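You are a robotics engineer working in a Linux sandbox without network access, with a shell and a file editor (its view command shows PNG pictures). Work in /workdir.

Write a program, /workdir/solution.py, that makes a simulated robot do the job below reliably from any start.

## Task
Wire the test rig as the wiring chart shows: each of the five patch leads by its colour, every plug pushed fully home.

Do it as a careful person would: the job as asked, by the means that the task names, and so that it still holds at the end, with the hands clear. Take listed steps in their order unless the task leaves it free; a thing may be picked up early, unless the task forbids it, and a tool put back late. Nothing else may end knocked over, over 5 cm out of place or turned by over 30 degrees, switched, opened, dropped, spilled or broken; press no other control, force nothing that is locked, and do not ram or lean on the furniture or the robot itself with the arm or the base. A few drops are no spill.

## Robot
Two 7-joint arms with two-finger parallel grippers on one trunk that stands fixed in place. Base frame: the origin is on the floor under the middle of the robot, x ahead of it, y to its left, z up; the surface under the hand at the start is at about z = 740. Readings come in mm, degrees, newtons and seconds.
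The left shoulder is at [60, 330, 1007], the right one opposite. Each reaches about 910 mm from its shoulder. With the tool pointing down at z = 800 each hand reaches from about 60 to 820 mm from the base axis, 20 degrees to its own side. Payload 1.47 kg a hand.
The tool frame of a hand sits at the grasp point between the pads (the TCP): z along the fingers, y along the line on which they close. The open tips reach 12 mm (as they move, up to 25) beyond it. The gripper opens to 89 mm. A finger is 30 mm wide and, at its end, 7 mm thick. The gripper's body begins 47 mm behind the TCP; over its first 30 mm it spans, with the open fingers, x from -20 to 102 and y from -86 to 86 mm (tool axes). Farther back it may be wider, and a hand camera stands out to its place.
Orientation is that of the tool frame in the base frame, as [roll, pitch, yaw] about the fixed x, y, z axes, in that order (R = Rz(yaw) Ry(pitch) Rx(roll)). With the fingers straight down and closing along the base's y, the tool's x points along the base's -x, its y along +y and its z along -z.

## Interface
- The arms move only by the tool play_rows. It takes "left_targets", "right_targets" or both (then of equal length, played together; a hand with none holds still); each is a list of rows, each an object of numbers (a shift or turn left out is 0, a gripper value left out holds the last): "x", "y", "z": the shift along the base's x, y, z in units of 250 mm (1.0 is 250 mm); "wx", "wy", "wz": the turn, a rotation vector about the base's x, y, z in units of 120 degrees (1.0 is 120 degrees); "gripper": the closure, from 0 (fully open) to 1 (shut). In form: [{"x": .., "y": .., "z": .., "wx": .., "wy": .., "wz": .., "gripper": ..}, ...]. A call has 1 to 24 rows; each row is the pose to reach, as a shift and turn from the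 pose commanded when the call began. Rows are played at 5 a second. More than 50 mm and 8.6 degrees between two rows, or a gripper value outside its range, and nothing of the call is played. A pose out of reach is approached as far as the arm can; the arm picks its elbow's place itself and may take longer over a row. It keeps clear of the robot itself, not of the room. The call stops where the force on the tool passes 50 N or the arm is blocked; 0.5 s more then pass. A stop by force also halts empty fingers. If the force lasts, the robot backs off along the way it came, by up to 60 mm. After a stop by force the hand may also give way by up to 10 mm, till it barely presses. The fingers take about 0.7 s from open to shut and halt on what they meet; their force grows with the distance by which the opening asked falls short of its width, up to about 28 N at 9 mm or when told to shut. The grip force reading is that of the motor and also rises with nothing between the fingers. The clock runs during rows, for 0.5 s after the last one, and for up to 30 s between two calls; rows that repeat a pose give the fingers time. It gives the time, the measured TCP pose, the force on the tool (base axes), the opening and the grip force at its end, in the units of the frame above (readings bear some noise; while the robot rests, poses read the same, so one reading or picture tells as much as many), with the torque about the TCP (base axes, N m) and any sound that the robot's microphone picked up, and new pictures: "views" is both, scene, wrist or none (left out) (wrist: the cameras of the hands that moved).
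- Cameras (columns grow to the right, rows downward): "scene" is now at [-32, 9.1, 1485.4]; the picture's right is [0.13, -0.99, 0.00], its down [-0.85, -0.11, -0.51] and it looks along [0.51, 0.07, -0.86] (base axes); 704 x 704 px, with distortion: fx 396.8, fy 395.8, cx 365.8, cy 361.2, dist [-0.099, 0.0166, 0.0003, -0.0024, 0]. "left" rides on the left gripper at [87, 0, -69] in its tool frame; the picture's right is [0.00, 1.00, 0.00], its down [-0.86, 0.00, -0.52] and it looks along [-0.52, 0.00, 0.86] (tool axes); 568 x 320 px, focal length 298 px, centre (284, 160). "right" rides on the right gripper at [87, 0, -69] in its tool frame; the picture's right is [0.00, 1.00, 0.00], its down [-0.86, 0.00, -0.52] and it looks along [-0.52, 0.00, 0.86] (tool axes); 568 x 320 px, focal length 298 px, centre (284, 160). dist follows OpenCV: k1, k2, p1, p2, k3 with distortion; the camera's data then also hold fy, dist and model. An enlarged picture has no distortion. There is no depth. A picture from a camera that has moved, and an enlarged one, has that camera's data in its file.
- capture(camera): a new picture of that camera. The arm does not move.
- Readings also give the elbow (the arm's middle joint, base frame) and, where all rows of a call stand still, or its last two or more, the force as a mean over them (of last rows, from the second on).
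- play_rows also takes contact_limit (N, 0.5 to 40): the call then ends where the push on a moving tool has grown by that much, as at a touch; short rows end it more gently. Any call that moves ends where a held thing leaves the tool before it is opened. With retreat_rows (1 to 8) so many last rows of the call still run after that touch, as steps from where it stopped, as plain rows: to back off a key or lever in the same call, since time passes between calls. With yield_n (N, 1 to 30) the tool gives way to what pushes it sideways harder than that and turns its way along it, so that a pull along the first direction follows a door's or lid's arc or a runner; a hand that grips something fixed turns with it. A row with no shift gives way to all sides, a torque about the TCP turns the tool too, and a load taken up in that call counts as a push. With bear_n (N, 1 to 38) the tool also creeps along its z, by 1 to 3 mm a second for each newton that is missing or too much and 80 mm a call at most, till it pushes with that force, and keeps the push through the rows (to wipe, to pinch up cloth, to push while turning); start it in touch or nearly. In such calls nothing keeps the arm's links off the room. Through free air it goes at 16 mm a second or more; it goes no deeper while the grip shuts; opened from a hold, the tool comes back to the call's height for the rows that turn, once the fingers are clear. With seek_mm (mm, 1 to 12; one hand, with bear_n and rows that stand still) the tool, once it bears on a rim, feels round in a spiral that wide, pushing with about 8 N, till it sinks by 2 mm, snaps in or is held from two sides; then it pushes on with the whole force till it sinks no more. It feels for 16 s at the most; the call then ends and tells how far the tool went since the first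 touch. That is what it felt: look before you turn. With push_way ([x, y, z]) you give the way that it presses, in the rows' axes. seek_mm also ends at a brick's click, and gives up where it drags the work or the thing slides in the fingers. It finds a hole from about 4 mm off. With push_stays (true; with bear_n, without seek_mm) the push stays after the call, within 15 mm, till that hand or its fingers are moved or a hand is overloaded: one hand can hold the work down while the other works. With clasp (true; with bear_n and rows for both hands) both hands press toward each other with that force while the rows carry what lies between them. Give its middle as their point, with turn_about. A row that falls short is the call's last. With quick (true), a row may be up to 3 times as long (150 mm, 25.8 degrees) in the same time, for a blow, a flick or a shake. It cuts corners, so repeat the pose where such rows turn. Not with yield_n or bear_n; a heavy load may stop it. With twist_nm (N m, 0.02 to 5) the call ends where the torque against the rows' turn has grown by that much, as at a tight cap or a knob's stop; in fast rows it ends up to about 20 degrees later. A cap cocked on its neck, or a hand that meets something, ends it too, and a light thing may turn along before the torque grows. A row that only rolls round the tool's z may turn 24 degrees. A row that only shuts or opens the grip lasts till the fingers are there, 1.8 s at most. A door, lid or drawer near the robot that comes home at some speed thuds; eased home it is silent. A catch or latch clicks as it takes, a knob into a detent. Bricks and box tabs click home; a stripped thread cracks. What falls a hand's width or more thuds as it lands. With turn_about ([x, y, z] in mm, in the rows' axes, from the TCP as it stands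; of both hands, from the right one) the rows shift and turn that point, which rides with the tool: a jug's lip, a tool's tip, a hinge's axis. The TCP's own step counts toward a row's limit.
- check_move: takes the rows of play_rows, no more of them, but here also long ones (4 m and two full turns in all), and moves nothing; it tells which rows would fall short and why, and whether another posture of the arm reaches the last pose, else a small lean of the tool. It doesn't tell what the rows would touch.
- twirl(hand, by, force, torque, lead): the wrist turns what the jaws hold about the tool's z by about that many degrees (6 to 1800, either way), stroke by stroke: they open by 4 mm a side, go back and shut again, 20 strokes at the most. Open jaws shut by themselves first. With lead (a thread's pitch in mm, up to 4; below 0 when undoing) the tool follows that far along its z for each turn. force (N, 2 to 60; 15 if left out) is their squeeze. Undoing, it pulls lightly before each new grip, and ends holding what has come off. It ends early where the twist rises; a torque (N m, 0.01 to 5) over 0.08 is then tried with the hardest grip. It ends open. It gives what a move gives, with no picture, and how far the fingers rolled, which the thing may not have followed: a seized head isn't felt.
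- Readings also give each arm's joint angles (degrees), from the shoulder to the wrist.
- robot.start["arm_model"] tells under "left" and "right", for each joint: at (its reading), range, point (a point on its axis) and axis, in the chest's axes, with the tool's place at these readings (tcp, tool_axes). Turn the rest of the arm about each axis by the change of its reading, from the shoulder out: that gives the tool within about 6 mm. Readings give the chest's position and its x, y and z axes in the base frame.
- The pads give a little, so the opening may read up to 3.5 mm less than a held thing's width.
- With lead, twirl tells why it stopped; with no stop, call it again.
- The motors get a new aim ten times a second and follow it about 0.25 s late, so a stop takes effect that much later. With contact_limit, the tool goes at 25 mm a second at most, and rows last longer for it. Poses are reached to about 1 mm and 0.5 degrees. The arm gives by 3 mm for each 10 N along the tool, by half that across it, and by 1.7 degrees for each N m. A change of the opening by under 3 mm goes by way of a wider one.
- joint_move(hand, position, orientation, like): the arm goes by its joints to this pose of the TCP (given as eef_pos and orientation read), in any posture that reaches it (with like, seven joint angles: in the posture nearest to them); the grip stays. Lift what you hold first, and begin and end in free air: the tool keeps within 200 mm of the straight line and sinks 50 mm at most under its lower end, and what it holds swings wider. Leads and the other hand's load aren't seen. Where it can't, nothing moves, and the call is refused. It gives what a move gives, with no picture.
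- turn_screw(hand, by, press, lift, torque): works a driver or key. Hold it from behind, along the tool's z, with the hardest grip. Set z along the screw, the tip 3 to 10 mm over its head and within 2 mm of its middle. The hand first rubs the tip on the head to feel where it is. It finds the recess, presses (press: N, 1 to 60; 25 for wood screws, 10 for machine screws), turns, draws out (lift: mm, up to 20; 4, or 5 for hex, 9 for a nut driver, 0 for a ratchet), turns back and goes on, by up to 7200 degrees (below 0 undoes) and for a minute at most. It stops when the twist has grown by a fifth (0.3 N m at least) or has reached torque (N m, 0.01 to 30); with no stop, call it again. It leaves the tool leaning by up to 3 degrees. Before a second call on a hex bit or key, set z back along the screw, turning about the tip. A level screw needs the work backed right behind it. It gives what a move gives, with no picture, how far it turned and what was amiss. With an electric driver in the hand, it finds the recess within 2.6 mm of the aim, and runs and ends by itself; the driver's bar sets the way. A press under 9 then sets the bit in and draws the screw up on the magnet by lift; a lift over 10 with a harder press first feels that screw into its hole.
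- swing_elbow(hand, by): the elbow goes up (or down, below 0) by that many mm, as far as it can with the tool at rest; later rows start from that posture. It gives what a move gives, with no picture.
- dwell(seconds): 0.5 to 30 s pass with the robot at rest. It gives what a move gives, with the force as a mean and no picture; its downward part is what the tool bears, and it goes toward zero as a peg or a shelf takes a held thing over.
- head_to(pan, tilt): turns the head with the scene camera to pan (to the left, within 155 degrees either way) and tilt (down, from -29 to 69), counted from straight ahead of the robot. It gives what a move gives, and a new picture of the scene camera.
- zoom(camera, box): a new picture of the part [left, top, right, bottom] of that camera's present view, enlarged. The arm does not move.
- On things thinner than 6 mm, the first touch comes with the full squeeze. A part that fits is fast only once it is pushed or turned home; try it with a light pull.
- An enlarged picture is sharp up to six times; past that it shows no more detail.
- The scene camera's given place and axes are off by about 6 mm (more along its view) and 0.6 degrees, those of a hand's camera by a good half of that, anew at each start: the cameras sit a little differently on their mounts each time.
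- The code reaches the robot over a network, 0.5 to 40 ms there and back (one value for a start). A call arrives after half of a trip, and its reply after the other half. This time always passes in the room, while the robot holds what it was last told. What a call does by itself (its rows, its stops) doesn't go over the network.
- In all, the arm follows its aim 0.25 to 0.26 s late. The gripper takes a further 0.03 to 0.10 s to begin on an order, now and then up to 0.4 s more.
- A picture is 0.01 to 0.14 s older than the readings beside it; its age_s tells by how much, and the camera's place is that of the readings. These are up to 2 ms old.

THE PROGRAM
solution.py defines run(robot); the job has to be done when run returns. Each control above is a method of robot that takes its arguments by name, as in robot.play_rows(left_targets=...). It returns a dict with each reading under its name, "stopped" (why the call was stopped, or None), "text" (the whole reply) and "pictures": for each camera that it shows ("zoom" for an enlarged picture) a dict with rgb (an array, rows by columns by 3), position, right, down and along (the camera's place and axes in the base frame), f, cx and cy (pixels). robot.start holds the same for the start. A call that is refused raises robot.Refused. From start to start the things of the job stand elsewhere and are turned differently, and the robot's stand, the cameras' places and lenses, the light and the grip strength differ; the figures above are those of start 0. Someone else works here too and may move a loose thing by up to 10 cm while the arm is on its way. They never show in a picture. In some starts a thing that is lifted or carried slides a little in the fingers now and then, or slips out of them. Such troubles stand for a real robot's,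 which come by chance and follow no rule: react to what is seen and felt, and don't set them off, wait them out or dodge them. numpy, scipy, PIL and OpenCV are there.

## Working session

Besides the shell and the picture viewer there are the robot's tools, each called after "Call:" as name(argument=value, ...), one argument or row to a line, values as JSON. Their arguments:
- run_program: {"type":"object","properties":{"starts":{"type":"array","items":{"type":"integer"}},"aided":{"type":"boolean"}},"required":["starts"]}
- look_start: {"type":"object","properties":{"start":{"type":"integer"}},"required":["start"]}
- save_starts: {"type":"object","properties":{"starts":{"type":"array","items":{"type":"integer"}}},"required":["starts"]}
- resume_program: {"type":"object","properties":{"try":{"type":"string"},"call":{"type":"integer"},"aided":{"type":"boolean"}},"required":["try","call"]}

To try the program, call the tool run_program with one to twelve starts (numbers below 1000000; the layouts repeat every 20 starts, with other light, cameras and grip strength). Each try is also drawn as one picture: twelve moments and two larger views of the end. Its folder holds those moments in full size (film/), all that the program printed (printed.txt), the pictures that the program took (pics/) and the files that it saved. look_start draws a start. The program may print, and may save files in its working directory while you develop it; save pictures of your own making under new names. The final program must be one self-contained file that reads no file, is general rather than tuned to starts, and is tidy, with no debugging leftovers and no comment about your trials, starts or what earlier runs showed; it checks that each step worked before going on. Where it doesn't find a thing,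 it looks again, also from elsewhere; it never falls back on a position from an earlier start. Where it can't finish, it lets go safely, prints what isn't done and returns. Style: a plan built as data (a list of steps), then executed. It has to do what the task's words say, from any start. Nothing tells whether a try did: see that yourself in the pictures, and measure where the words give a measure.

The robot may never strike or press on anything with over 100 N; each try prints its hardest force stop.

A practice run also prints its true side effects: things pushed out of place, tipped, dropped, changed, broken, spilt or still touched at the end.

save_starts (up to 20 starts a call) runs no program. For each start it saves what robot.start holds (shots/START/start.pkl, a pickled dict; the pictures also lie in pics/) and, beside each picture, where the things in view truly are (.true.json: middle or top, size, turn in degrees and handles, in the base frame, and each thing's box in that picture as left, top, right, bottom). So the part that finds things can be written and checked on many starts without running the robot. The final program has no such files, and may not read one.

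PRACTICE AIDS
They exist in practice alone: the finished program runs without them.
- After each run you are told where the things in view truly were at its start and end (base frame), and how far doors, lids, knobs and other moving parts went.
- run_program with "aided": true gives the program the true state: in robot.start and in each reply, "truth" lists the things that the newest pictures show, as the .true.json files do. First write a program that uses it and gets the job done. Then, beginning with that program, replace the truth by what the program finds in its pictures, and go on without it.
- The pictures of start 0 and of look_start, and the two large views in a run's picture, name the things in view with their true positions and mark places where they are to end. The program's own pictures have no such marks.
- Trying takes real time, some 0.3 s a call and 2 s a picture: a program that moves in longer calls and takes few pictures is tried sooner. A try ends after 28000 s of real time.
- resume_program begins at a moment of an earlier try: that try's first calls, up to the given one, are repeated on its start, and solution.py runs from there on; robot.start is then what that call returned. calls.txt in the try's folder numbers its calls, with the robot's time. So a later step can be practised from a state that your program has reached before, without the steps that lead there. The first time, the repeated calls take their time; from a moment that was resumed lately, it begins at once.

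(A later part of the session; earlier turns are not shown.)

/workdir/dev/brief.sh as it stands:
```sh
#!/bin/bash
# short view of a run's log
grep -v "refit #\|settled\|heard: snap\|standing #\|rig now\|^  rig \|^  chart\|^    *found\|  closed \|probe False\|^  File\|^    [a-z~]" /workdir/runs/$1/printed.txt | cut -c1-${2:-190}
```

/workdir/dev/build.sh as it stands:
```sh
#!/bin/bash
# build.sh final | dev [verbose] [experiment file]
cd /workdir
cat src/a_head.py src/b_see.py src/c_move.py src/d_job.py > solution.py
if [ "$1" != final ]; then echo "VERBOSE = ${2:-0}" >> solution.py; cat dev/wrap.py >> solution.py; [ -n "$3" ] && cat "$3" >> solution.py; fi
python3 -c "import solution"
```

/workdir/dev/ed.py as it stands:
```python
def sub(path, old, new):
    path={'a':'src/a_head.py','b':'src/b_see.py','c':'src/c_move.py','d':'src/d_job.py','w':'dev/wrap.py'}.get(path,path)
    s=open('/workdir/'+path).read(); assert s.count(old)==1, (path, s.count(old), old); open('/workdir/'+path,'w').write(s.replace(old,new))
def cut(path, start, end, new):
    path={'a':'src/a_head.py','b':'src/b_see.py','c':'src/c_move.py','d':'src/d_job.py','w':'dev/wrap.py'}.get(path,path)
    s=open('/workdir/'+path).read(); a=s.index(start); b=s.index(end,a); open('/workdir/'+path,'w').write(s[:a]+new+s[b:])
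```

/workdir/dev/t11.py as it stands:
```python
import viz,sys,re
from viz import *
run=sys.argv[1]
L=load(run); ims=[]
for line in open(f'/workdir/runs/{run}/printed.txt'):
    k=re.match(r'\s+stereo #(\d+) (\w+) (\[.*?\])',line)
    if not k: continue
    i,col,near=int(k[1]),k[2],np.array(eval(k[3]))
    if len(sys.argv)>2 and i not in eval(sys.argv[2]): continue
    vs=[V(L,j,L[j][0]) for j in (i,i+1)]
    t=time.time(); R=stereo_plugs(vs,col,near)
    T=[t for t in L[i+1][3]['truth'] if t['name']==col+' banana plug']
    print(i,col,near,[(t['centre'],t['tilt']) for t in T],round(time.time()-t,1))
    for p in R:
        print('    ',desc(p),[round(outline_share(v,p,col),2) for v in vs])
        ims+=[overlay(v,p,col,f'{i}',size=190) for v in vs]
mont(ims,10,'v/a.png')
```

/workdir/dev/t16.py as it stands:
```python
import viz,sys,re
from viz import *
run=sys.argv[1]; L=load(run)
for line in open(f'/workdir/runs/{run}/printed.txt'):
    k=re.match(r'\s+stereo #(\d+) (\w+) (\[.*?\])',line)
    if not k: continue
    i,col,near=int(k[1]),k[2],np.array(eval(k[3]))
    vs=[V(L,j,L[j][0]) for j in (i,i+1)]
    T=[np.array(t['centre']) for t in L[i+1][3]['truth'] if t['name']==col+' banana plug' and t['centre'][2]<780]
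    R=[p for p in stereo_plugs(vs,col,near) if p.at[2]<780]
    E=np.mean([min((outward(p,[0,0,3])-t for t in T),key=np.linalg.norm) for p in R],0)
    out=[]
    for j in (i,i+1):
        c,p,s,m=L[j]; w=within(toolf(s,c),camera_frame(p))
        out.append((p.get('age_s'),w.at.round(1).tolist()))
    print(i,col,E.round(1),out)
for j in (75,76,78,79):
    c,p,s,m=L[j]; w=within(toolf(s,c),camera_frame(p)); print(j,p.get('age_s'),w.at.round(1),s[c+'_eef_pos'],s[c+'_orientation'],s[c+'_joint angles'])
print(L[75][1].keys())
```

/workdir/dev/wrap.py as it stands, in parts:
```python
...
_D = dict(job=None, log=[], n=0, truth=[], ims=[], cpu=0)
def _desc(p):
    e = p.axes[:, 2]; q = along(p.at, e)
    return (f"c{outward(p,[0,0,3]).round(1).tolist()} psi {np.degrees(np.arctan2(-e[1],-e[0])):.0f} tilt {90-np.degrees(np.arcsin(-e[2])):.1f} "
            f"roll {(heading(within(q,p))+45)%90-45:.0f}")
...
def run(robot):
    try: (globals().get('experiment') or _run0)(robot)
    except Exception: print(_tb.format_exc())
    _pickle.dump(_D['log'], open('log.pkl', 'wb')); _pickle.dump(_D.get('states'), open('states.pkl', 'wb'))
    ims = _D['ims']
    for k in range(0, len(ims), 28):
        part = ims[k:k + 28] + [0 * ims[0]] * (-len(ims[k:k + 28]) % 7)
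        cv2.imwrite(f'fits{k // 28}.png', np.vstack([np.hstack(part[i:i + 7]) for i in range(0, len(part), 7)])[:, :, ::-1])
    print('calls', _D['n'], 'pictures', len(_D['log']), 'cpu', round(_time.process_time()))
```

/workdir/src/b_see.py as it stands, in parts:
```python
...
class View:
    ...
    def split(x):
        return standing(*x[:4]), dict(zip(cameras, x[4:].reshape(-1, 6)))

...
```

```bash
cd /workdir; for r in 101 103 105 109; do echo "--- $r"; dev/brief.sh 017_start$r 200 | grep -v "stereo #\|after\|== park\|way in.*cramp 0\|== calib\|== find\|== read" | sed 's/ anchors.*//'; done
```

```text
--- 101
45.6 call 36 == look_round () cpu 6
45.6 call 39 == connect ('yellow', 'LOAD 10 OHM') cpu 7
  grip #18 c[411.2, -174.9, 842.4] psi -161 tilt 0.6 roll 36 [0.87 0.96] true [([411.0, -175.0, 842.0], -105.0, 1)] held [-9.8 -0.1 26.8] slant 60.4
    86.8 r n9 [388.9, -168.3, 838.8, -15.2, -0.2, -29.4] F [1.0, 0.3, -2.0] w 12.9 22.6 q [29, -14, 1, 160, -61, 23, -80] el 1304 stopped in row 9 (right hand): touch
   probe True [-0.   0.3 -6.7]
92.2 call 63 == connect ('yellow', 'BRIDGE OUT A') cpu 13
  grip #23 c[443.1, -54.6, 842.1] psi -68 tilt 0.9 roll 25 [0.91 0.91] true [([444.0, -55.0, 841.0], 180.0, 0)] held [-7.   0.  24.6] slant 60.0
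123.0 call 85 == connect ('red', 'SUPPLY +') cpu 16
  grip #28 c[410.5, 161.9, 860.1] psi 14 tilt 2.7 roll -1 [0.92 0.87] true [([410.0, 162.0, 860.0], -75.0, 3)] held [-8.4 -0.  27.3] slant 57.4
171.7 call 110 == connect ('red', 'BRIDGE DC +') cpu 23
  grip #33 c[442.8, 37.9, 841.7] psi 49 tilt 1.0 roll -44 [0.89 0.94] true [([443.0, 38.0, 841.0], 89.0, 1)] held [-7.2 -0.2 24.7] slant 59.8
203.6 call 133 == connect ('black', 'SUPPLY -') cpu 26
  grip #38 c[408.5, 114.1, 860.8] psi 23 tilt 0.9 roll 22 [0.94 0.89] true [([408.0, 114.0, 860.0], -90.0, 1)] held [-9.   0.1 27. ] slant 59.0
251.9 call 157 == connect ('black', 'BRIDGE DC -') cpu 35
    273.1 l n4 [286.7, 39.2, 777.9, 14.4, -33.4, 22.2] F [0.8, 0.0, -0.1] w 29.5 0.0 q [130, -41, -104, 159, 1, 10, -152] el 1221 stopped in row 4 (left hand): touch
  grip #43 c[407.4, 37.3, 842.0] psi -18 tilt 1.9 roll -17 [0.94 0.94] true [([408.0, 37.0, 841.0], 180.0, 2)] held [-7.4  0.3 25.7] slant 58.5
291.3 call 180 == connect ('blue', 'LOAD COM') cpu 46
  grip #48 c[372.9, -122.5, 843.2] psi -22 tilt 2.9 roll -7 [0.95 0.85] true [([373.0, -123.0, 842.0], -105.0, 3)] held [-9.2 -0.1 24.4] slant 57.4
342.2 call 206 == connect ('blue', 'BRIDGE OUT B') cpu 53
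  grip #53 c[389.8, -54.7, 839.3] psi -1 tilt 26.0 roll -1 [0.82 0.97] true [([390.0, -54.0, 838.0], -178.0, 26)] held [-3.9  0.2 29.9] slant 26.1
376.4 call 228 == connect ('green', 'SUPPLY EARTH') cpu 60
  grip #58 c[374.4, 138.1, 861.8] psi 107 tilt 0.6 roll -3 [0.87 0.81] true [([373.0, 138.0, 861.0], -75.0, 0)] held [-9.5  0.3 27. ] slant 59.9
429.1 call 254 == connect ('green', 'BRIDGE EARTH') cpu 69
  grip #63 c[372.7, 2.9, 842.7] psi 10 tilt 2.3 roll 9 [0.89 0.64] true [([373.0, 3.0, 842.0], 0.0, 2)] held [-7.7  0.1 22.8] slant 58.1
463.4 call 275 == inspect () cpu 74
468.2 call 282 == examine ('BRIDGE OUT B',) cpu 79
All five leads are connected.
calls 291 pictures 72 cpu 82
--- 103
49.3 call 38 == look_round () cpu 6
49.3 call 41 == connect ('yellow', 'LOAD 10 OHM') cpu 7
  grip #18 c[461.4, -173.3, 841.8] psi -3 tilt 7.0 roll -3 [0.92 0.91] true [([461.0, -174.0, 841.0], -90.0, 7)] held [-9.6  0.4 25.8] slant 53.1
    92.8 r n9 [437.0, -174.2, 834.8, 0.2, 0.0, -36.6] F [-1.4, 2.8, -1.6] w 12.8 28.0 q [44, -6, -25, 153, -104, 14, -62] el 1300 stopped in row 9 (right hand): touch
   probe True [-0.4  0.3 -6.6]
98.3 call 67 == connect ('yellow', 'BRIDGE OUT A') cpu 14
  grip #23 c[493.0, -54.1, 839.5] psi -146 tilt 1.9 roll 35 [0.83 0.93] true [([493.0, -54.0, 839.0], -179.0, 2)] held [-6.8  0.5 27.1] slant 61.7
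132.3 call 89 == connect ('red', 'SUPPLY +') cpu 18
  grip #28 c[457.0, 162.5, 861.2] psi 180 tilt 1.5 roll -1 [0.91 0.9 ] true [([457.0, 162.0, 861.0], -89.0, 2)] held [-8.6  0.4 26.4] slant 61.7
183.1 call 116 == connect ('red', 'BRIDGE DC +') cpu 25
  grip #33 c[491.7, 38.2, 840.6] psi 46 tilt 0.3 roll 39 [0.95 0.97] true [([492.0, 38.0, 840.0], 90.0, 0)] held [-5.9  0.2 24.7] slant 59.8
219.5 call 140 == connect ('black', 'SUPPLY -') cpu 29
  grip #38 c[458.3, 114.4, 861.6] psi -163 tilt 0.7 roll 19 [0.92 0.9 ] true [([458.0, 114.0, 861.0], -90.0, 1)] held [-9.6  0.5 25.3] slant 60.7
270.7 call 168 == connect ('black', 'BRIDGE DC -') cpu 36
  grip #43 c[455.6, 39.3, 841.6] psi 15 tilt 3.2 roll 15 [0.93 0.92] true [([456.0, 39.0, 841.0], 179.0, 3)] held [-7.8  0.5 23.6] slant 56.9
313.9 call 194 == connect ('blue', 'LOAD COM') cpu 44
  grip #48 c[422.6, -122.5, 842.8] psi 34 tilt 1.6 roll 33 [0.93 0.89] true [([422.0, -123.0, 842.0], -90.0, 1)] held [-9.2  0.2 26.6] slant 58.5
    358.2 r n9 [401.0, -122.4, 838.8, -0.0, 0.6, -31.0] F [-0.5, -0.1, -0.4] w 13.1 28.1 q [42, -8, -11, 156, -75, 17, -80] el 1307 stopped in row 8 (right hand): touch
   probe True [ 0.1 -0.2 -5.7]
363.6 call 219 == connect ('blue', 'BRIDGE OUT B') cpu 51
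  grip #53 c[437.8, -53.1, 841.8] psi 81 tilt 0.3 roll -19 [0.94 0.95] true [([438.0, -53.0, 841.0], 180.0, 0)] held [-2.7  0.3 24.1] slant 52.1
399.9 call 241 == connect ('green', 'SUPPLY EARTH') cpu 56
  grip #58 c[422.4, 137.9, 860.8] psi 29 tilt 1.4 roll 13 [0.94 0.92] true [([422.0, 137.0, 860.0], -75.0, 0)] held [-6.2  0.4 28.2] slant 50.9
453.9 call 268 == connect ('green', 'BRIDGE EARTH') cpu 64
  grip #63 c[422.9, 2.7, 842.7] psi -2 tilt 3.6 roll -2 [0.91 0.83] true [([423.0, 2.0, 842.0], 0.0, 3)] held [-6.8  0.4 23.6] slant 56.3
494.6 call 294 == inspect () cpu 71
499.3 call 301 == examine ('BRIDGE DC +',) cpu 74
All five leads are connected.
calls 310 pictures 72 cpu 78
--- 105
44.5 call 36 == look_round () cpu 6
44.5 call 39 == connect ('yellow', 'LOAD 10 OHM') cpu 7
  grip #18 c[410.4, -175.4, 842.6] psi -178 tilt 1.4 roll 17 [0.88 0.97] true [([411.0, -176.0, 842.0], -106.0, 1)] held [-6.9 -0.  27.8] slant 53.4
93.0 call 66 == connect ('yellow', 'BRIDGE OUT A') cpu 14
  grip #23 c[443.3, -53.9, 841.0] psi 32 tilt 1.7 roll 32 [0.42 0.82] true [([444.0, -54.0, 840.0], -121.0, 2)] held [-5.8 -0.4 27.1] slant 50.5
128.9 call 88 == connect ('red', 'SUPPLY +') cpu 20
    131.7 r n12 [358.1, -250.2, 1023.0, -0.7, 0.1, -19.7] F [-0.4, -0.6, 0.0] w 23.8 0.0 q [175, 54, -162, 154, 13, 60, -175] el 1219 right hand out of reach, approached as far as the arm can: row 8 (
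  grip #28 c[408.9, 161.0, 861.2] psi 178 tilt 1.3 roll -17 [0.85 0.89] true [([409.0, 161.0, 860.0], -75.0, 2)] held [-9.4  0.2 26.7] slant 61.2
184.6 call 118 == connect ('red', 'BRIDGE DC +') cpu 26
  grip #33 c[443.6, 39.0, 841.1] psi 14 tilt 1.2 roll 13 [0.85 0.9 ] true [([444.0, 39.0, 840.0], 89.0, 1)] held [-7.2  0.2 24.6] slant 59.0
218.6 call 141 == connect ('black', 'SUPPLY -') cpu 31
  grip #38 c[410.4, 114.2, 862.3] psi -169 tilt 1.3 roll 12 [0.9  0.86] true [([410.0, 114.0, 862.0], -90.0, 1)] held [-8.9  0.2 26.3] slant 61.3
267.0 call 167 == connect ('black', 'BRIDGE DC -') cpu 39
    287.3 l n4 [272.8, 52.1, 777.8, 11.4, 9.1, 34.2] F [-0.3, -0.9, -0.7] w 29.4 0.0 q [85, 27, -47, 128, 40, 73, -155] el 1252 stopped in row 4 (left hand): touch
  grip #43 c[405.4, 39.1, 842.7] psi -7 tilt 2.0 roll -7 [0.89 0.99] true [([405.0, 39.0, 842.0], 89.0, 2)] held [-5.8  0.3 25. ] slant 58.4
306.2 call 192 == connect ('blue', 'LOAD COM') cpu 49
    328.6 r n5 [346.5, -382.9, 772.7, -1.7, 10.1, 61.2] F [0.0, 0.1, -0.4] w 21.5 0.1 q [117, -69, -116, 106, -37, 111, -154] el 1093 stopped in row 5 (right hand): touch
  grip #48 c[370.0, -120.4, 843.3] psi -47 tilt 0.2 roll -23 [0.95 0.95] true [([370.0, -120.0, 843.0], -104.0, 0)] held [-8.4  0.1 25.7] slant 59.9
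357.1 call 218 == connect ('blue', 'BRIDGE OUT B') cpu 57
connect blue BRIDGE OUT B: the fingers missed the plug
375.0 call 231 == recover () cpu 60
382.3 call 235 == connect ('blue', 'BRIDGE OUT B') cpu 60
382.3 call 235 == look_round () cpu 60
    406.0 r n4 [316.1, -60.4, 791.5, -35.2, 8.9, 23.9] F [1.0, -2.1, 4.3] w 29.5 0.0 q [107, 12, -71, 146, 57, 46, -156] el 1291 stopped in row 3 (right hand): touch
  grip #59 c[389.6, -54.4, 841.0] psi 3 tilt 4.8 roll 3 [0.91 0.85] true [([390.0, -54.0, 840.0], 90.0, 5)] held [-9.  -0.1 33.5] slant 55.9
423.6 call 264 == connect ('green', 'SUPPLY EARTH') cpu 67
  grip #64 c[373.8, 139.8, 860.4] psi 19 tilt 1.5 roll 4 [0.88 0.89] true [([374.0, 140.0, 860.0], -75.0, 1)] held [-9.5  0.  26.6] slant 58.5
476.4 call 293 == connect ('green', 'BRIDGE EARTH') cpu 75
  grip #69 c[373.2, 3.1, 841.0] psi -6 tilt 0.9 roll -6 [0.89 0.83] true [([373.0, 3.0, 840.0], -1.0, 1)] held [-4.5  0.3 24.8] slant 43.9
513.6 call 316 == inspect () cpu 84
All five leads are connected.
calls 323 pictures 76 cpu 90
--- 109
44.2 call 36 == look_round () cpu 6
44.2 call 39 == connect ('yellow', 'LOAD 10 OHM') cpu 6
  grip #18 c[461.9, -173.6, 840.5] psi -5 tilt 7.0 roll -5 [0.88 0.91] true [([462.0, -174.0, 840.0], -90.0, 7)] held [-8.7  0.3 25.8] slant 53.5
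90.5 call 63 == connect ('yellow', 'BRIDGE OUT A') cpu 13
  grip #23 c[493.7, -54.1, 841.7] psi 6 tilt 3.5 roll 6 [0.86 0.86] true [([493.0, -54.0, 841.0], -91.0, 3)] held [-9.5  0.2 25.2] slant 56.6
    117.3 r n9 [470.3, -53.9, 835.4, 0.0, 0.2, -33.3] F [-1.6, 0.1, -1.4] w 13.2 21.4 q [69, 10, -34, 138, -66, 14, -82] el 1286 stopped in row 9 (right hand): touch
   probe True [-0.5  0.1 -6.9]
122.4 call 84 == connect ('red', 'SUPPLY +') cpu 17
  grip #28 c[460.5, 162.0, 860.3] psi -22 tilt 1.2 roll -21 [0.94 0.79] true [([459.0, 162.0, 860.0], -90.0, 1)] held [-8.5  0.2 26.8] slant 59.1
171.3 call 110 == connect ('red', 'BRIDGE DC +') cpu 23
177.6 call 116 == look_round () cpu 26
  grip #38 c[492.0, 38.2, 841.1] psi -82 tilt 1.0 roll 11 [0.91 0.96] true [([492.0, 38.0, 841.0], 90.0, 1)] held [-6.6  0.4 24.2] slant 60.0
216.2 call 142 == connect ('black', 'SUPPLY -') cpu 32
  grip #43 c[459.2, 114.0, 861.0] psi -17 tilt 1.3 roll -16 [0.96 0.87] true [([459.0, 114.0, 861.0], -90.0, 1)] held [-8.7  0.2 25.8] slant 58.9
265.4 call 168 == connect ('black', 'BRIDGE DC -') cpu 39
  grip #48 c[458.5, 37.9, 841.8] psi 6 tilt 1.0 roll 6 [0.87 0.93] true [([458.0, 37.0, 841.0], 180.0, 2)] held [-5.8  0.4 25.7] slant 51.0
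301.5 call 190 == connect ('blue', 'LOAD COM') cpu 46
  grip #53 c[424.0, -122.8, 841.3] psi 71 tilt 0.6 roll -24 [0.94 0.81] true [([424.0, -123.0, 841.0], -90.0, 1)] held [-10.1   0.2  27.1] slant 59.7
350.1 call 215 == connect ('blue', 'BRIDGE OUT B') cpu 53
  grip #58 c[441.1, -54.8, 841.3] psi -162 tilt 0.8 roll 20 [0.95 0.83] true [([441.0, -55.0, 841.0], -179.0, 1)] held [-3.3  0.2 27.9] slant 45.7
    379.9 r n9 [418.7, -54.5, 837.9, 0.0, 0.1, -44.3] F [-0.3, 0.0, -2.2] w 13.2 22.5 q [83, 3, -39, 146, -94, 28, -49] el 1302 stopped in row 9 (right hand): touch
   probe True [ 0.  -0.2 -6.2]
385.2 call 238 == connect ('green', 'SUPPLY EARTH') cpu 58
  grip #63 c[423.6, 138.5, 862.1] psi -16 tilt 0.7 roll -15 [0.94 0.88] true [([423.0, 138.0, 862.0], -90.0, 0)] held [-10.2   0.2  26.4] slant 59.3
434.7 call 264 == connect ('green', 'BRIDGE EARTH') cpu 65
  grip #68 c[420.4, 2.4, 841.3] psi -167 tilt 1.3 roll 14 [0.95 0.87] true [([420.0, 2.0, 841.0], 1.0, 1)] held [-3.1  0.4 24.7] slant 53.1
471.3 call 285 == inspect () cpu 75
476.0 call 292 == examine ('BRIDGE OUT A',) cpu 77
483.4 call 298 == examine ('LOAD COM',) cpu 80
496.1 call 306 == examine ('BRIDGE OUT B',) cpu 81
All five leads are connected.
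calls 313 pictures 81 cpu 83
```

```bash
cd /workdir; grep -A32 "connect ('blue', 'LOAD COM')" runs/017_start105/printed.txt | cut -c1-230; echo; grep -A26 "connect ('red', 'SUPPLY +')" runs/017_start109/printed.txt | cut -c1-230; grep -B1 -A12 "connect ('yellow', 'BRIDGE OUT A')" runs/017_start105/printed.txt | cut -c1-330; grep -A3 "connect ('red', 'SUPPLY +')" runs/017_start105/printed.txt | cut -c1-430; cat dev/mont.py
```

```text
306.2 call 192 == connect ('blue', 'LOAD COM') cpu 49
  stereo #45 blue [325.0, -339.0, 752.0] true [([324.0, -339.0, 751.0], -90.0, 90), ([324.0, -379.0, 751.0], -90.0, 90)]
     found c[324.6, -338.6, 751.9] psi -0 tilt 92.5 roll -1 [0.82, 0.85] clutter 0.02
     found c[324.1, -378.7, 751.7] psi 0 tilt 90.2 roll -15 [0.76, 0.76] clutter 0.015
  refit #47 c[324.0, -378.3, 752.1] psi -1 tilt 91.0 roll -18 [0.76] true [([324.0, -379.0, 751.0], -90.0, 90)]
    328.6 r n5 [346.5, -382.9, 772.7, -1.7, 10.1, 61.2] F [0.0, 0.1, -0.4] w 21.5 0.1 q [117, -69, -116, 106, -37, 111, -154] el 1093 stopped in row 5 (right hand): touch
  closed right pose [345.0, -383.0, 773.0, -2.0, 10.0, 61.0] nominal [-9.9  0.  26.3] held [-8.9  0.  27.3] w 13.0 true [([324.0, -379.0, 753.0], -92.0, 91)]
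  way in right yaw 15 gate rise 10 cramp 0
  grip #48 c[370.0, -120.4, 843.3] psi -47 tilt 0.2 roll -23 [0.95 0.95] true [([370.0, -120.0, 843.0], -104.0, 0)] held [-8.4  0.1 25.7] slant 59.9 anchors [[-0.2, 0.2, 0.0], [0.1, -0.7, 0.0]]
   settled 1 [ 0.6  0.3 -0.4]
   probe False [-0.3  0.  -7.1]
    354.2 r n8 [351.9, -116.6, 828.6, -15.4, 0.1, -30.6] F [-4.35, -3.41, 15.35] w 13.3 28.2 q [39, -10, 5, 158, -60, 29, -67] el 1307 heard: snap
  after LOAD COM [ 371.7 -122.   795.7] [([292.0, -46.0, 757.0], -148.0, 55), ([372.0, -122.0, 807.0], -105.0, 0)]
357.1 call 218 == connect ('blue', 'BRIDGE OUT B') cpu 57
  stereo #50 blue [260.0, -12.0, 761.0] true [([292.0, -46.0, 757.0], -148.0, 55), ([372.0, -122.0, 807.0], -105.0, 0)]
     found c[291.0, -46.4, 758.3] psi -20 tilt 56.0 roll -40 [0.92, 0.93] clutter 0.024
  refit #52 c[291.5, -46.9, 758.2] psi -20 tilt 55.7 roll -35 [0.97] true [([292.0, -47.0, 757.0], -148.0, 55)]
  closed right pose [297.0, -55.0, 784.0, -8.0, 16.0, 24.0] nominal [-6.5  0.  24.3] held [-8.4  0.1 25.7] w 0.0 true [([314.0, -50.0, 756.0], 51.0, 59)]
  after BRIDGE OUT B [389.8 -54.1 795.7] [([314.0, -50.0, 756.0], 51.0, 59), ([372.0, -122.0, 807.0], -105.0, 0)]
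connect blue BRIDGE OUT B: the fingers missed the plug
375.0 call 231 == recover () cpu 60
377.7 call 233 == park ('right',) cpu 60
382.3 call 235 == connect ('blue', 'BRIDGE OUT B') cpu 60
382.3 call 235 == look_round () cpu 60
  rig now [419.9 -10.1 740.7] -0.1
  stereo #56 blue [315.0, -54.0, 752.0] true [([311.0, -52.0, 756.0], 56.0, 58), ([372.0, -122.0, 807.0], -105.0, 1)]
     found c[309.7, -52.1, 757.4] psi -41 tilt 56.0 roll -13 [0.94, 0.86] clutter 0.033
     found c[369.1, -121.8, 808.5] psi -175 tilt 14.0 roll 9 [0.61, 0.55] clutter 0.073
  refit #58 c[310.3, -52.2, 757.7] psi -41 tilt 56.3 roll -16 [0.94] true [([311.0, -52.0, 756.0], 56.0, 58)]
    406.0 r n4 [316.1, -60.4, 791.5, -35.2, 8.9, 23.9] F [1.0, -2.1, 4.3] w 29.5 0.0 q [107, 12, -71, 146, 57, 46, -156] el 1291 stopped in row 3 (right hand): touch
  closed right pose [314.0, -59.0, 784.0, -35.0, 8.0, 26.0] nominal [-6.5  0.  24.3] held [-6.9 -0.  32.4] w 13.1 true [([313.0, -50.0, 756.0], 55.0, 58)]
  way in right yaw 0 gate rise 10 cramp 0
  grip #59 c[389.6, -54.4, 841.0] psi 3 tilt 4.8 roll 3 [0.91 0.85] true [([390.0, -54.0, 840.0], 90.0, 5)] held [-9.  -0.1 33.5] slant 55.9 anchors [[-0.1, -0.3, 0.0], [0.1, -1.1, -0.0]]

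122.4 call 84 == connect ('red', 'SUPPLY +') cpu 17
  stereo #25 red [383.0, 402.0, 752.0] true [([375.0, 442.0, 751.0], -83.0, 90), ([380.0, 402.0, 751.0], -83.0, 90)]
     found c[380.8, 402.5, 752.3] psi 7 tilt 90.9 roll -0 [0.92, 0.84] clutter 0.017
     found c[375.8, 442.0, 752.1] psi 8 tilt 90.8 roll 0 [0.88, 0.88] clutter 0.139
  refit #27 c[381.2, 402.6, 752.0] psi 7 tilt 90.6 roll -2 [0.97] true [([380.0, 402.0, 751.0], -83.0, 90)]
  closed left pose [402.0, 405.0, 772.0, 7.0, -0.0, 61.0] nominal [-8.2  0.  25.3] held [-7.3 -0.  25.4] w 13.1 true [([380.0, 403.0, 752.0], -84.0, 90)]
  way in left yaw 0 gate rise 10 cramp 0
  grip #28 c[460.5, 162.0, 860.3] psi -22 tilt 1.2 roll -21 [0.94 0.79] true [([459.0, 162.0, 860.0], -90.0, 1)] held [-8.5  0.2 26.8] slant 59.1 anchors [[0.1, -0.1, -0.0], [0.9, -0.4, 0.0]]
   settled 0 [-0.4  0.3  0.3]
   probe False [ 0.2 -0.4 -5.7]
    167.9 l n8 [438.0, 161.8, 848.2, -0.1, -0.4, -32.2] F [-5.2, 2.84, 14.66] w 13.1 21.9 q [39, -7, -19, 154, -79, 12, -85] el 1306 heard: snap
  after SUPPLY + [458.7 162.1 815.5] [([315.0, 92.0, 755.0], 92.0, 60), ([458.0, 162.0, 827.0], -90.0, 0)]
171.3 call 110 == connect ('red', 'BRIDGE DC +') cpu 23
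  stereo #30 red [311.0, 52.0, 760.0] true [([326.0, 102.0, 758.0], 101.0, 51), ([458.0, 162.0, 827.0], -90.0, 0)]
     found c[324.8, 100.0, 764.0] psi 0 tilt 50.0 roll -15 [0.44, 0.92] clutter 0.02
177.6 call 116 == look_round () cpu 26
  rig now [470.6  -9.9 740.5] -0.03
  stereo #35 red [337.0, 104.0, 752.0] true [([326.0, 102.0, 758.0], 101.0, 51), ([458.0, 162.0, 827.0], -90.0, 0)]
     found c[327.4, 101.7, 757.9] psi 0 tilt 50.4 roll -12 [0.91, 0.89] clutter 0.016
  refit #37 c[327.0, 101.7, 757.9] psi 1 tilt 50.6 roll -12 [0.97] true [([326.0, 102.0, 758.0], 101.0, 51)]
  closed left pose [332.0, 99.0, 785.0, 7.0, 8.0, 20.0] nominal [-6.5  0.  24.3] held [-6.9  0.  24.8] w 13.3 true [([326.0, 101.0, 759.0], 97.0, 51)]
  way in left yaw 0 gate rise 10 cramp 0
  grip #38 c[492.0, 38.2, 841.1] psi -82 tilt 1.0 roll 11 [0.91 0.96] true [([492.0, 38.0, 841.0], 90.0, 1)] held [-6.6  0.4 24.2] slant 60.0 anchors [[0.1, 0.2, 0.0], [0.3, 0.2, 0.0]]
   settled 0 [0.1 0.3 0.1]
   probe False [ 0.1  0.  -7.2]
    213.2 l n8 [474.5, 37.9, 827.7, 0.4, -0.8, -30.9] F [-5.83, 4.53, 15.01] w 13.3 21.6 q [82, 16, -46, 137, -46, 10, -96] el 1279 heard: snap
  after BRIDGE DC + [492.6  38.1 795.5] [([492.0, 38.0, 807.0], 91.0, 0), ([458.0, 162.0, 827.0], -90.0, 0)]
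  after LOAD 10 OHM [ 409.6 -174.1  795.7] [([299.0, -76.0, 754.0], -120.0, 63), ([410.0, -174.0, 807.0], -106.0, 1)]
93.0 call 66 == connect ('yellow', 'BRIDGE OUT A') cpu 14
  stereo #20 yellow [260.0, -64.0, 761.0] true [([299.0, -76.0, 754.0], -120.0, 63), ([410.0, -174.0, 807.0], -106.0, 1)]
     found c[298.7, -75.6, 754.6] psi -9 tilt 60.8 roll -44 [0.8, 0.87] clutter 0.025
  refit #22 c[298.9, -75.7, 755.2] psi -9 tilt 62.1 roll 38 [0.96] true [([299.0, -76.0, 754.0], -120.0, 63)]
  closed right pose [309.0, -74.0, 782.0, -14.0, -9.0, 24.0] nominal [-4.5  0.  25.9] held [-4.5 -0.  26.7] w 17.7 true [([299.0, -76.0, 754.0], -120.0, 63)]
  way in right yaw 0 gate rise 10 cramp 0
  grip #23 c[443.3, -53.9, 841.0] psi 32 tilt 1.7 roll 32 [0.42 0.82] true [([444.0, -54.0, 840.0], -121.0, 2)] held [-5.8 -0.4 27.1] slant 50.5 anchors [[-1.2, -0.1, -0.0], [0.1, -0.8, -0.0]]
   settled 0 [-0.5  0.1  0.2]
   probe False [ 0.  -0.4 -7.4]
    125.1 r n8 [420.3, -54.6, 826.8, -0.1, 0.9, -40.4] F [-2.45, -2.46, 14.46] w 13.6 28.2 q [128, 35, -71, 153, 32, -6, -146] el 1238 heard: snap
  after BRIDGE OUT A [441.8 -54.2 795.7] [([442.0, -54.0, 807.0], -90.0, 0), ([410.0, -174.0, 807.0], -106.0, 0)]
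128.9 call 88 == connect ('red', 'SUPPLY +') cpu 20
128.9 call 88 == park ('right',) cpu 21
128.9 call 88 == connect ('red', 'SUPPLY +') cpu 20
128.9 call 88 == park ('right',) cpu 21
    131.7 r n12 [358.1, -250.2, 1023.0, -0.7, 0.1, -19.7] F [-0.4, -0.6, 0.0] w 23.8 0.0 q [175, 54, -162, 154, 13, 60, -175] el 1219 right hand out of reach, approached as far as the arm can: row 8 (row 8: joint 1, 7 at its end (1 is at the shoulder); short by 23.0 mm and 2.0 degrees)
  stereo #25 red [326.0, 399.0, 752.0] true [([318.0, 438.0, 751.0], -85.0, 90), ([321.0, 398.0, 751.0], -86.0, 90)]
import sys,pickle,cv2,numpy as np
def mont(ims,cols,out,names=None,scale=1):
    ims=[cv2.resize(i,None,fx=scale,fy=scale,interpolation=cv2.INTER_AREA if scale<1 else cv2.INTER_CUBIC) for i in ims]
    h=max(i.shape[0] for i in ims); w=max(i.shape[1] for i in ims)
    rows=-(-len(ims)//cols); M=np.zeros((rows*h,cols*w,3),np.uint8)
    for k,i in enumerate(ims):
        i=np.ascontiguousarray(i[:,:,::-1]) if i.ndim==3 else cv2.cvtColor(i,cv2.COLOR_GRAY2BGR)
        if names: cv2.putText(i,str(names[k]),(4,16),0,.55,(255,0,255),2)
        M[k//cols*h:k//cols*h+i.shape[0],k%cols*w:k%cols*w+i.shape[1]]=i
    cv2.imwrite(out,M)
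if __name__=='__main__':
    L=pickle.load(open(sys.argv[1]+'/log.pkl','rb'))
    if len(sys.argv)==2: print([(i,l[0]) for i,l in enumerate(L)]); sys.exit()
    idx=eval(sys.argv[2])
    mont([L[i][1]['rgb'] for i in idx],int(sys.argv[3]),'/workdir/v/a.png',[f'{i} {L[i][0]}' for i in idx],float(sys.argv[4]) if len(sys.argv)>4 else 1)
```

```bash
cd /workdir; python3 dev/mont.py runs/017_start105 "[23,24,48,49,50,51,52,56,57,58,59,60,74,75,73]" 3 0.9
```

```text
(no output)
```

View /workdir/v/a.png

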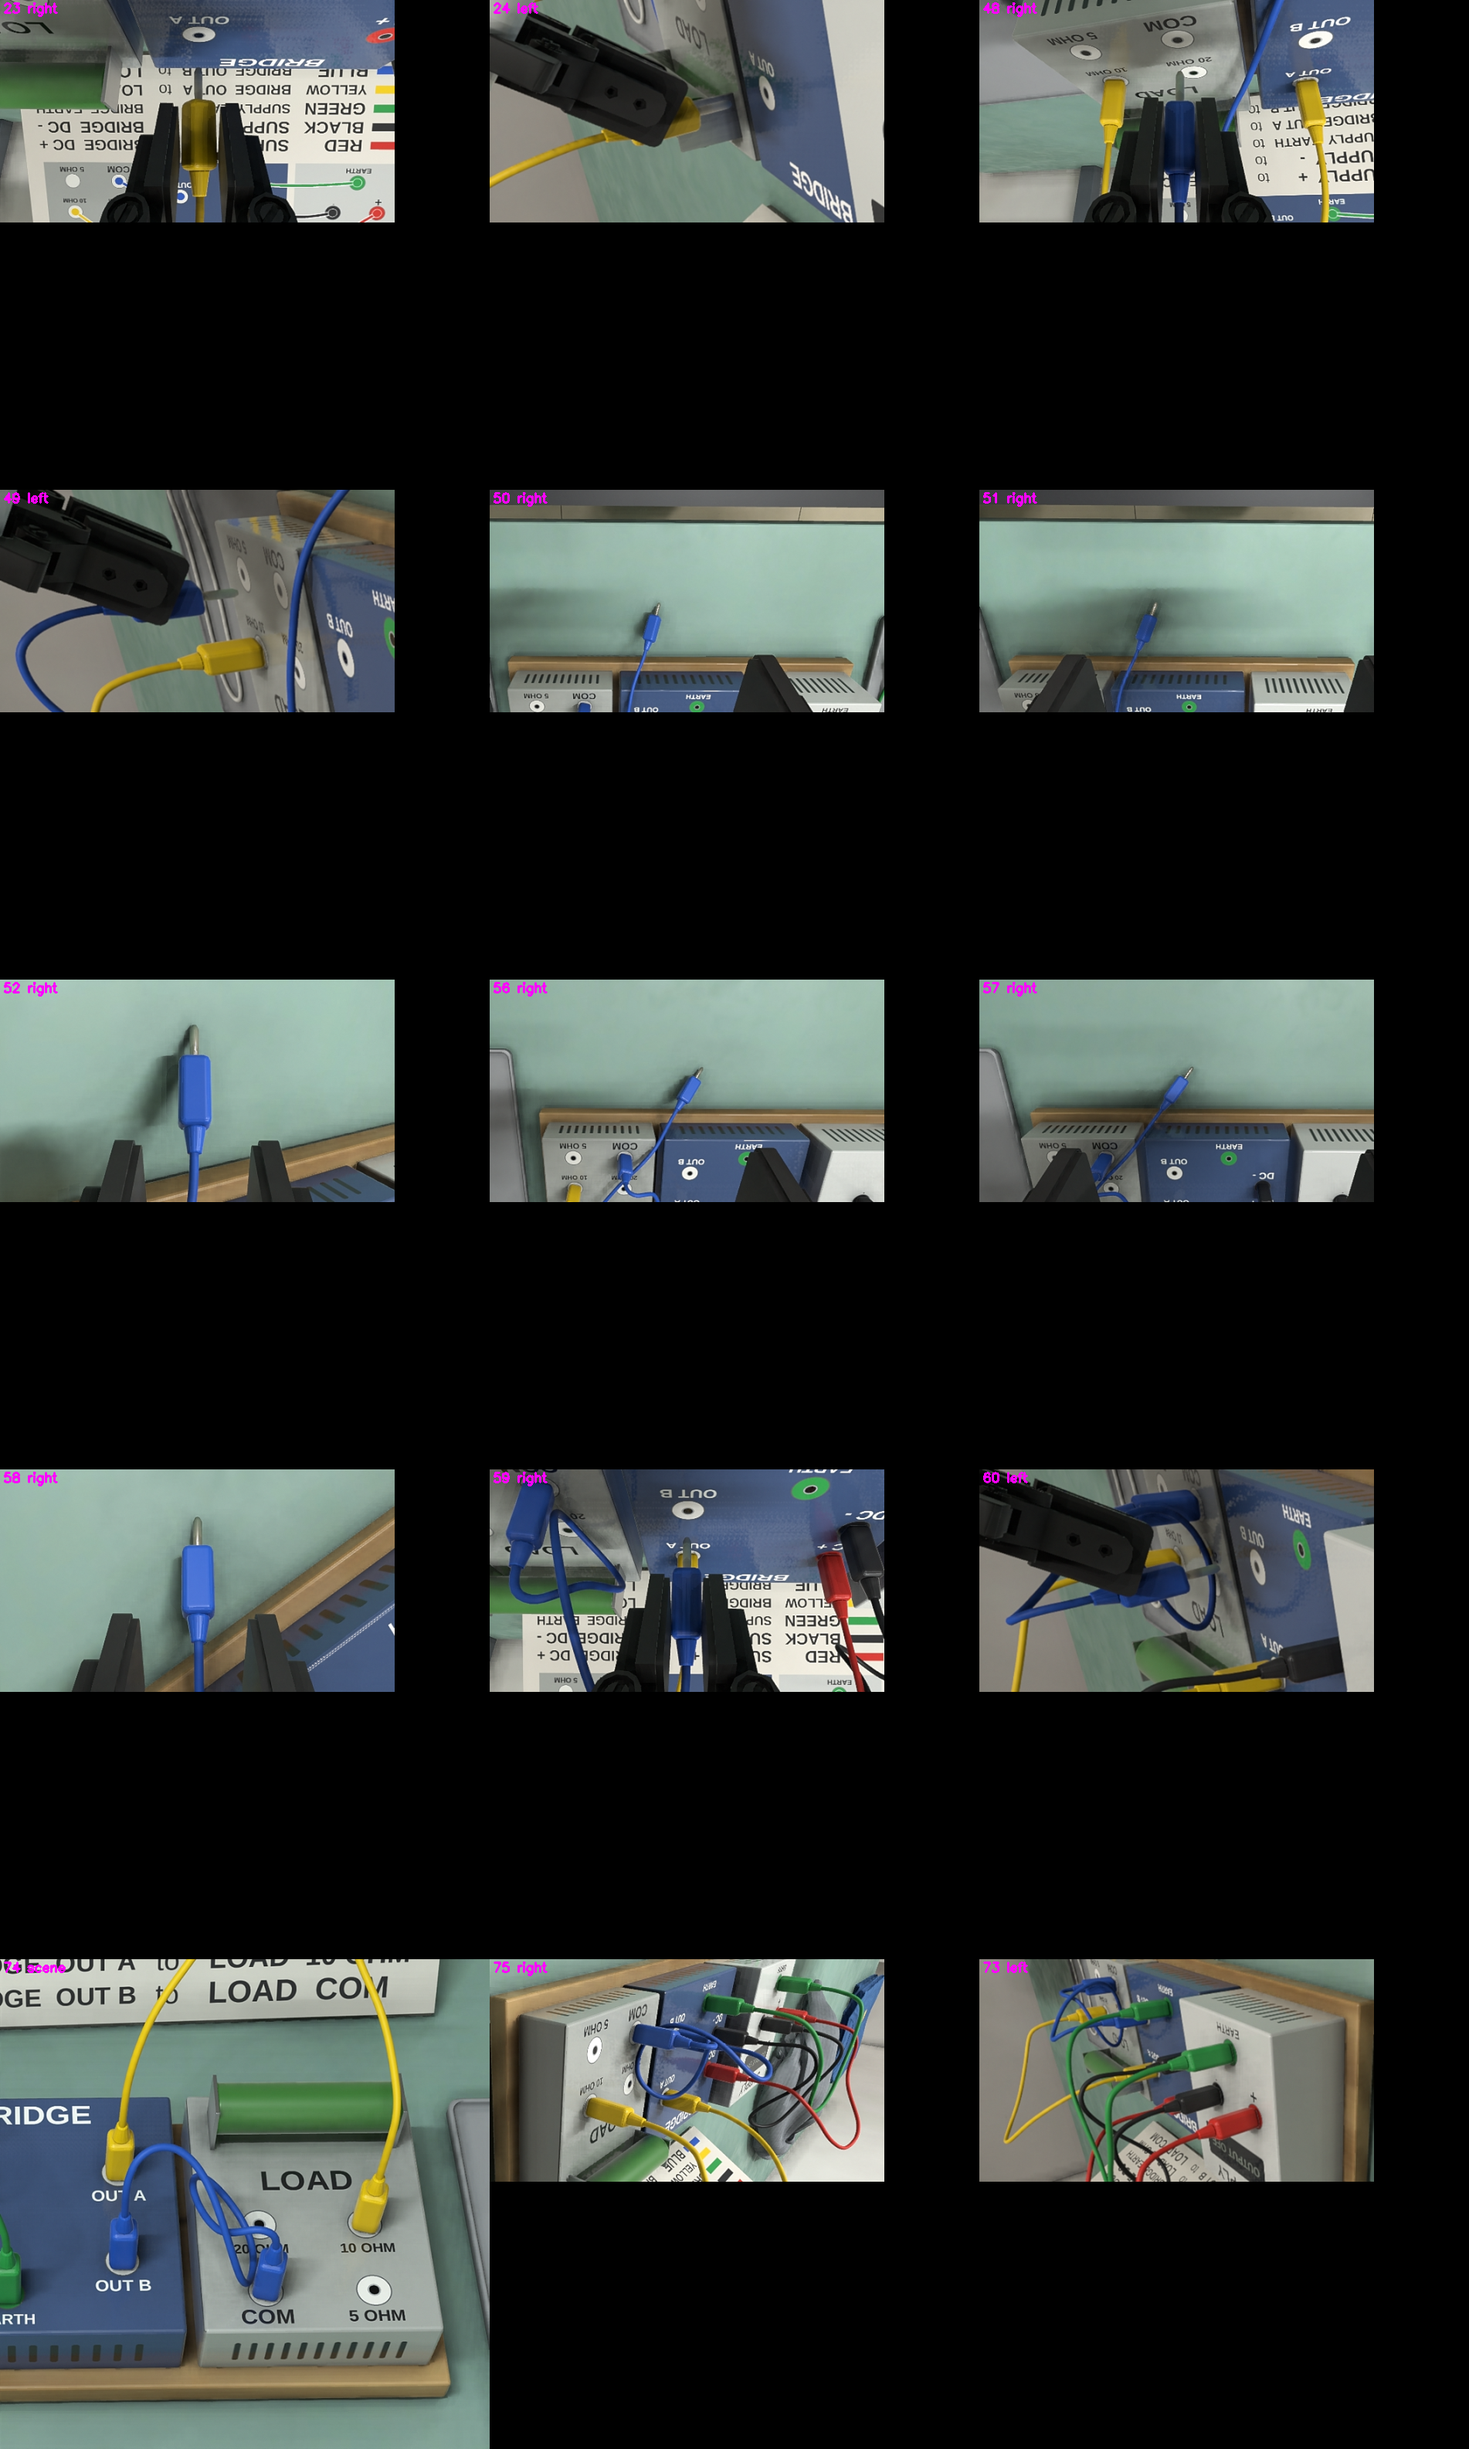

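```bash
cd /workdir/dev; python3 - <<'E'
from ed import *
sub('w','''def _desc(p):''','''import builtins as _b
_LINES = []
def print(*a):
    line = ' '.join(str(x) for x in a); _LINES.append(line)
    if not line.startswith(' ') and ' == ' not in line: _b.print(line)
def _desc(p):''')
sub('w','''    print('calls', _D['n'], 'pictures', len(_D['log']), 'cpu', round(_time.process_time()))''','''    print('calls', _D['n'], 'pictures', len(_D['log']), 'cpu', round(_time.process_time()))
    open('dev.txt', 'w').write('\\n'.join(_LINES) + '\\n')''')
E
cd ..; for d in runs/01*; do [ -f $d/dev.txt ] || cp $d/printed.txt $d/dev.txt; done; sed -i 's/printed.txt/dev.txt/' dev/brief.sh dev/t11.py dev/t16.py dev/t18.py
sed -i "s/^def mont(ims,cols,out,names=None,scale=1):/def mont(ims,cols,out,names=None,scale=1):\n    if len({i.shape[:2] for i in ims})>1: ims=[cv2.resize(i,None,fx=min(1,400\/i.shape[0]),fy=min(1,400\/i.shape[0]),interpolation=cv2.INTER_AREA) for i in ims]/" dev/mont.py
cat > dev/odd.sh <<'E'
#!/bin/bash
# the unusual lines of some runs
for d in /workdir/runs/$1*; do echo "--- $(basename $d)"; python3 - $d/dev.txt <<'P'
import sys,re
step=''
for l in open(sys.argv[1]):
    l=l.rstrip()
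    m=re.search(r"== connect \((.*?)\)",l)
    if m: step=m[1].replace("'",'')
    odd=(not l.startswith(' ') and ' == ' not in l and not l.startswith('calls')) or re.search(r'== (put_down|lay_again|examine)|cannot reach|out of reach|blocked|force|pop|thud|left the',l)
    m=re.search(r'probe True \[\s*(\S+)\s+(\S+)\s+(\S+?)\s*\]',l)
    if m and float(m[3])>-3: odd=True
    m=re.search(r'way in.*rise (\d+) cramp (\d+)',l)
    if m and (int(m[1])>10 or int(m[2])>10): odd=True
    m=re.search(r'grip #.*? tilt (\S+) roll \S+ \[(\S+)\s+(\S+?)\s*\]',l)
    if m and (float(m[1])>10 or min(float(m[2]),float(m[3]))<0.6): odd=True
    if '== look_round' in l and step: odd=True
    if odd: print(f'[{step}]',l.strip().split(' anchors')[0][:170])
P
done
E
chmod +x dev/odd.sh; df -h /workdir | tail -1; du -sh runs; dev/build.sh dev 0
```

```text
/dev/vda        252G  3.1G   79G   4% /
1.6G	runs
```

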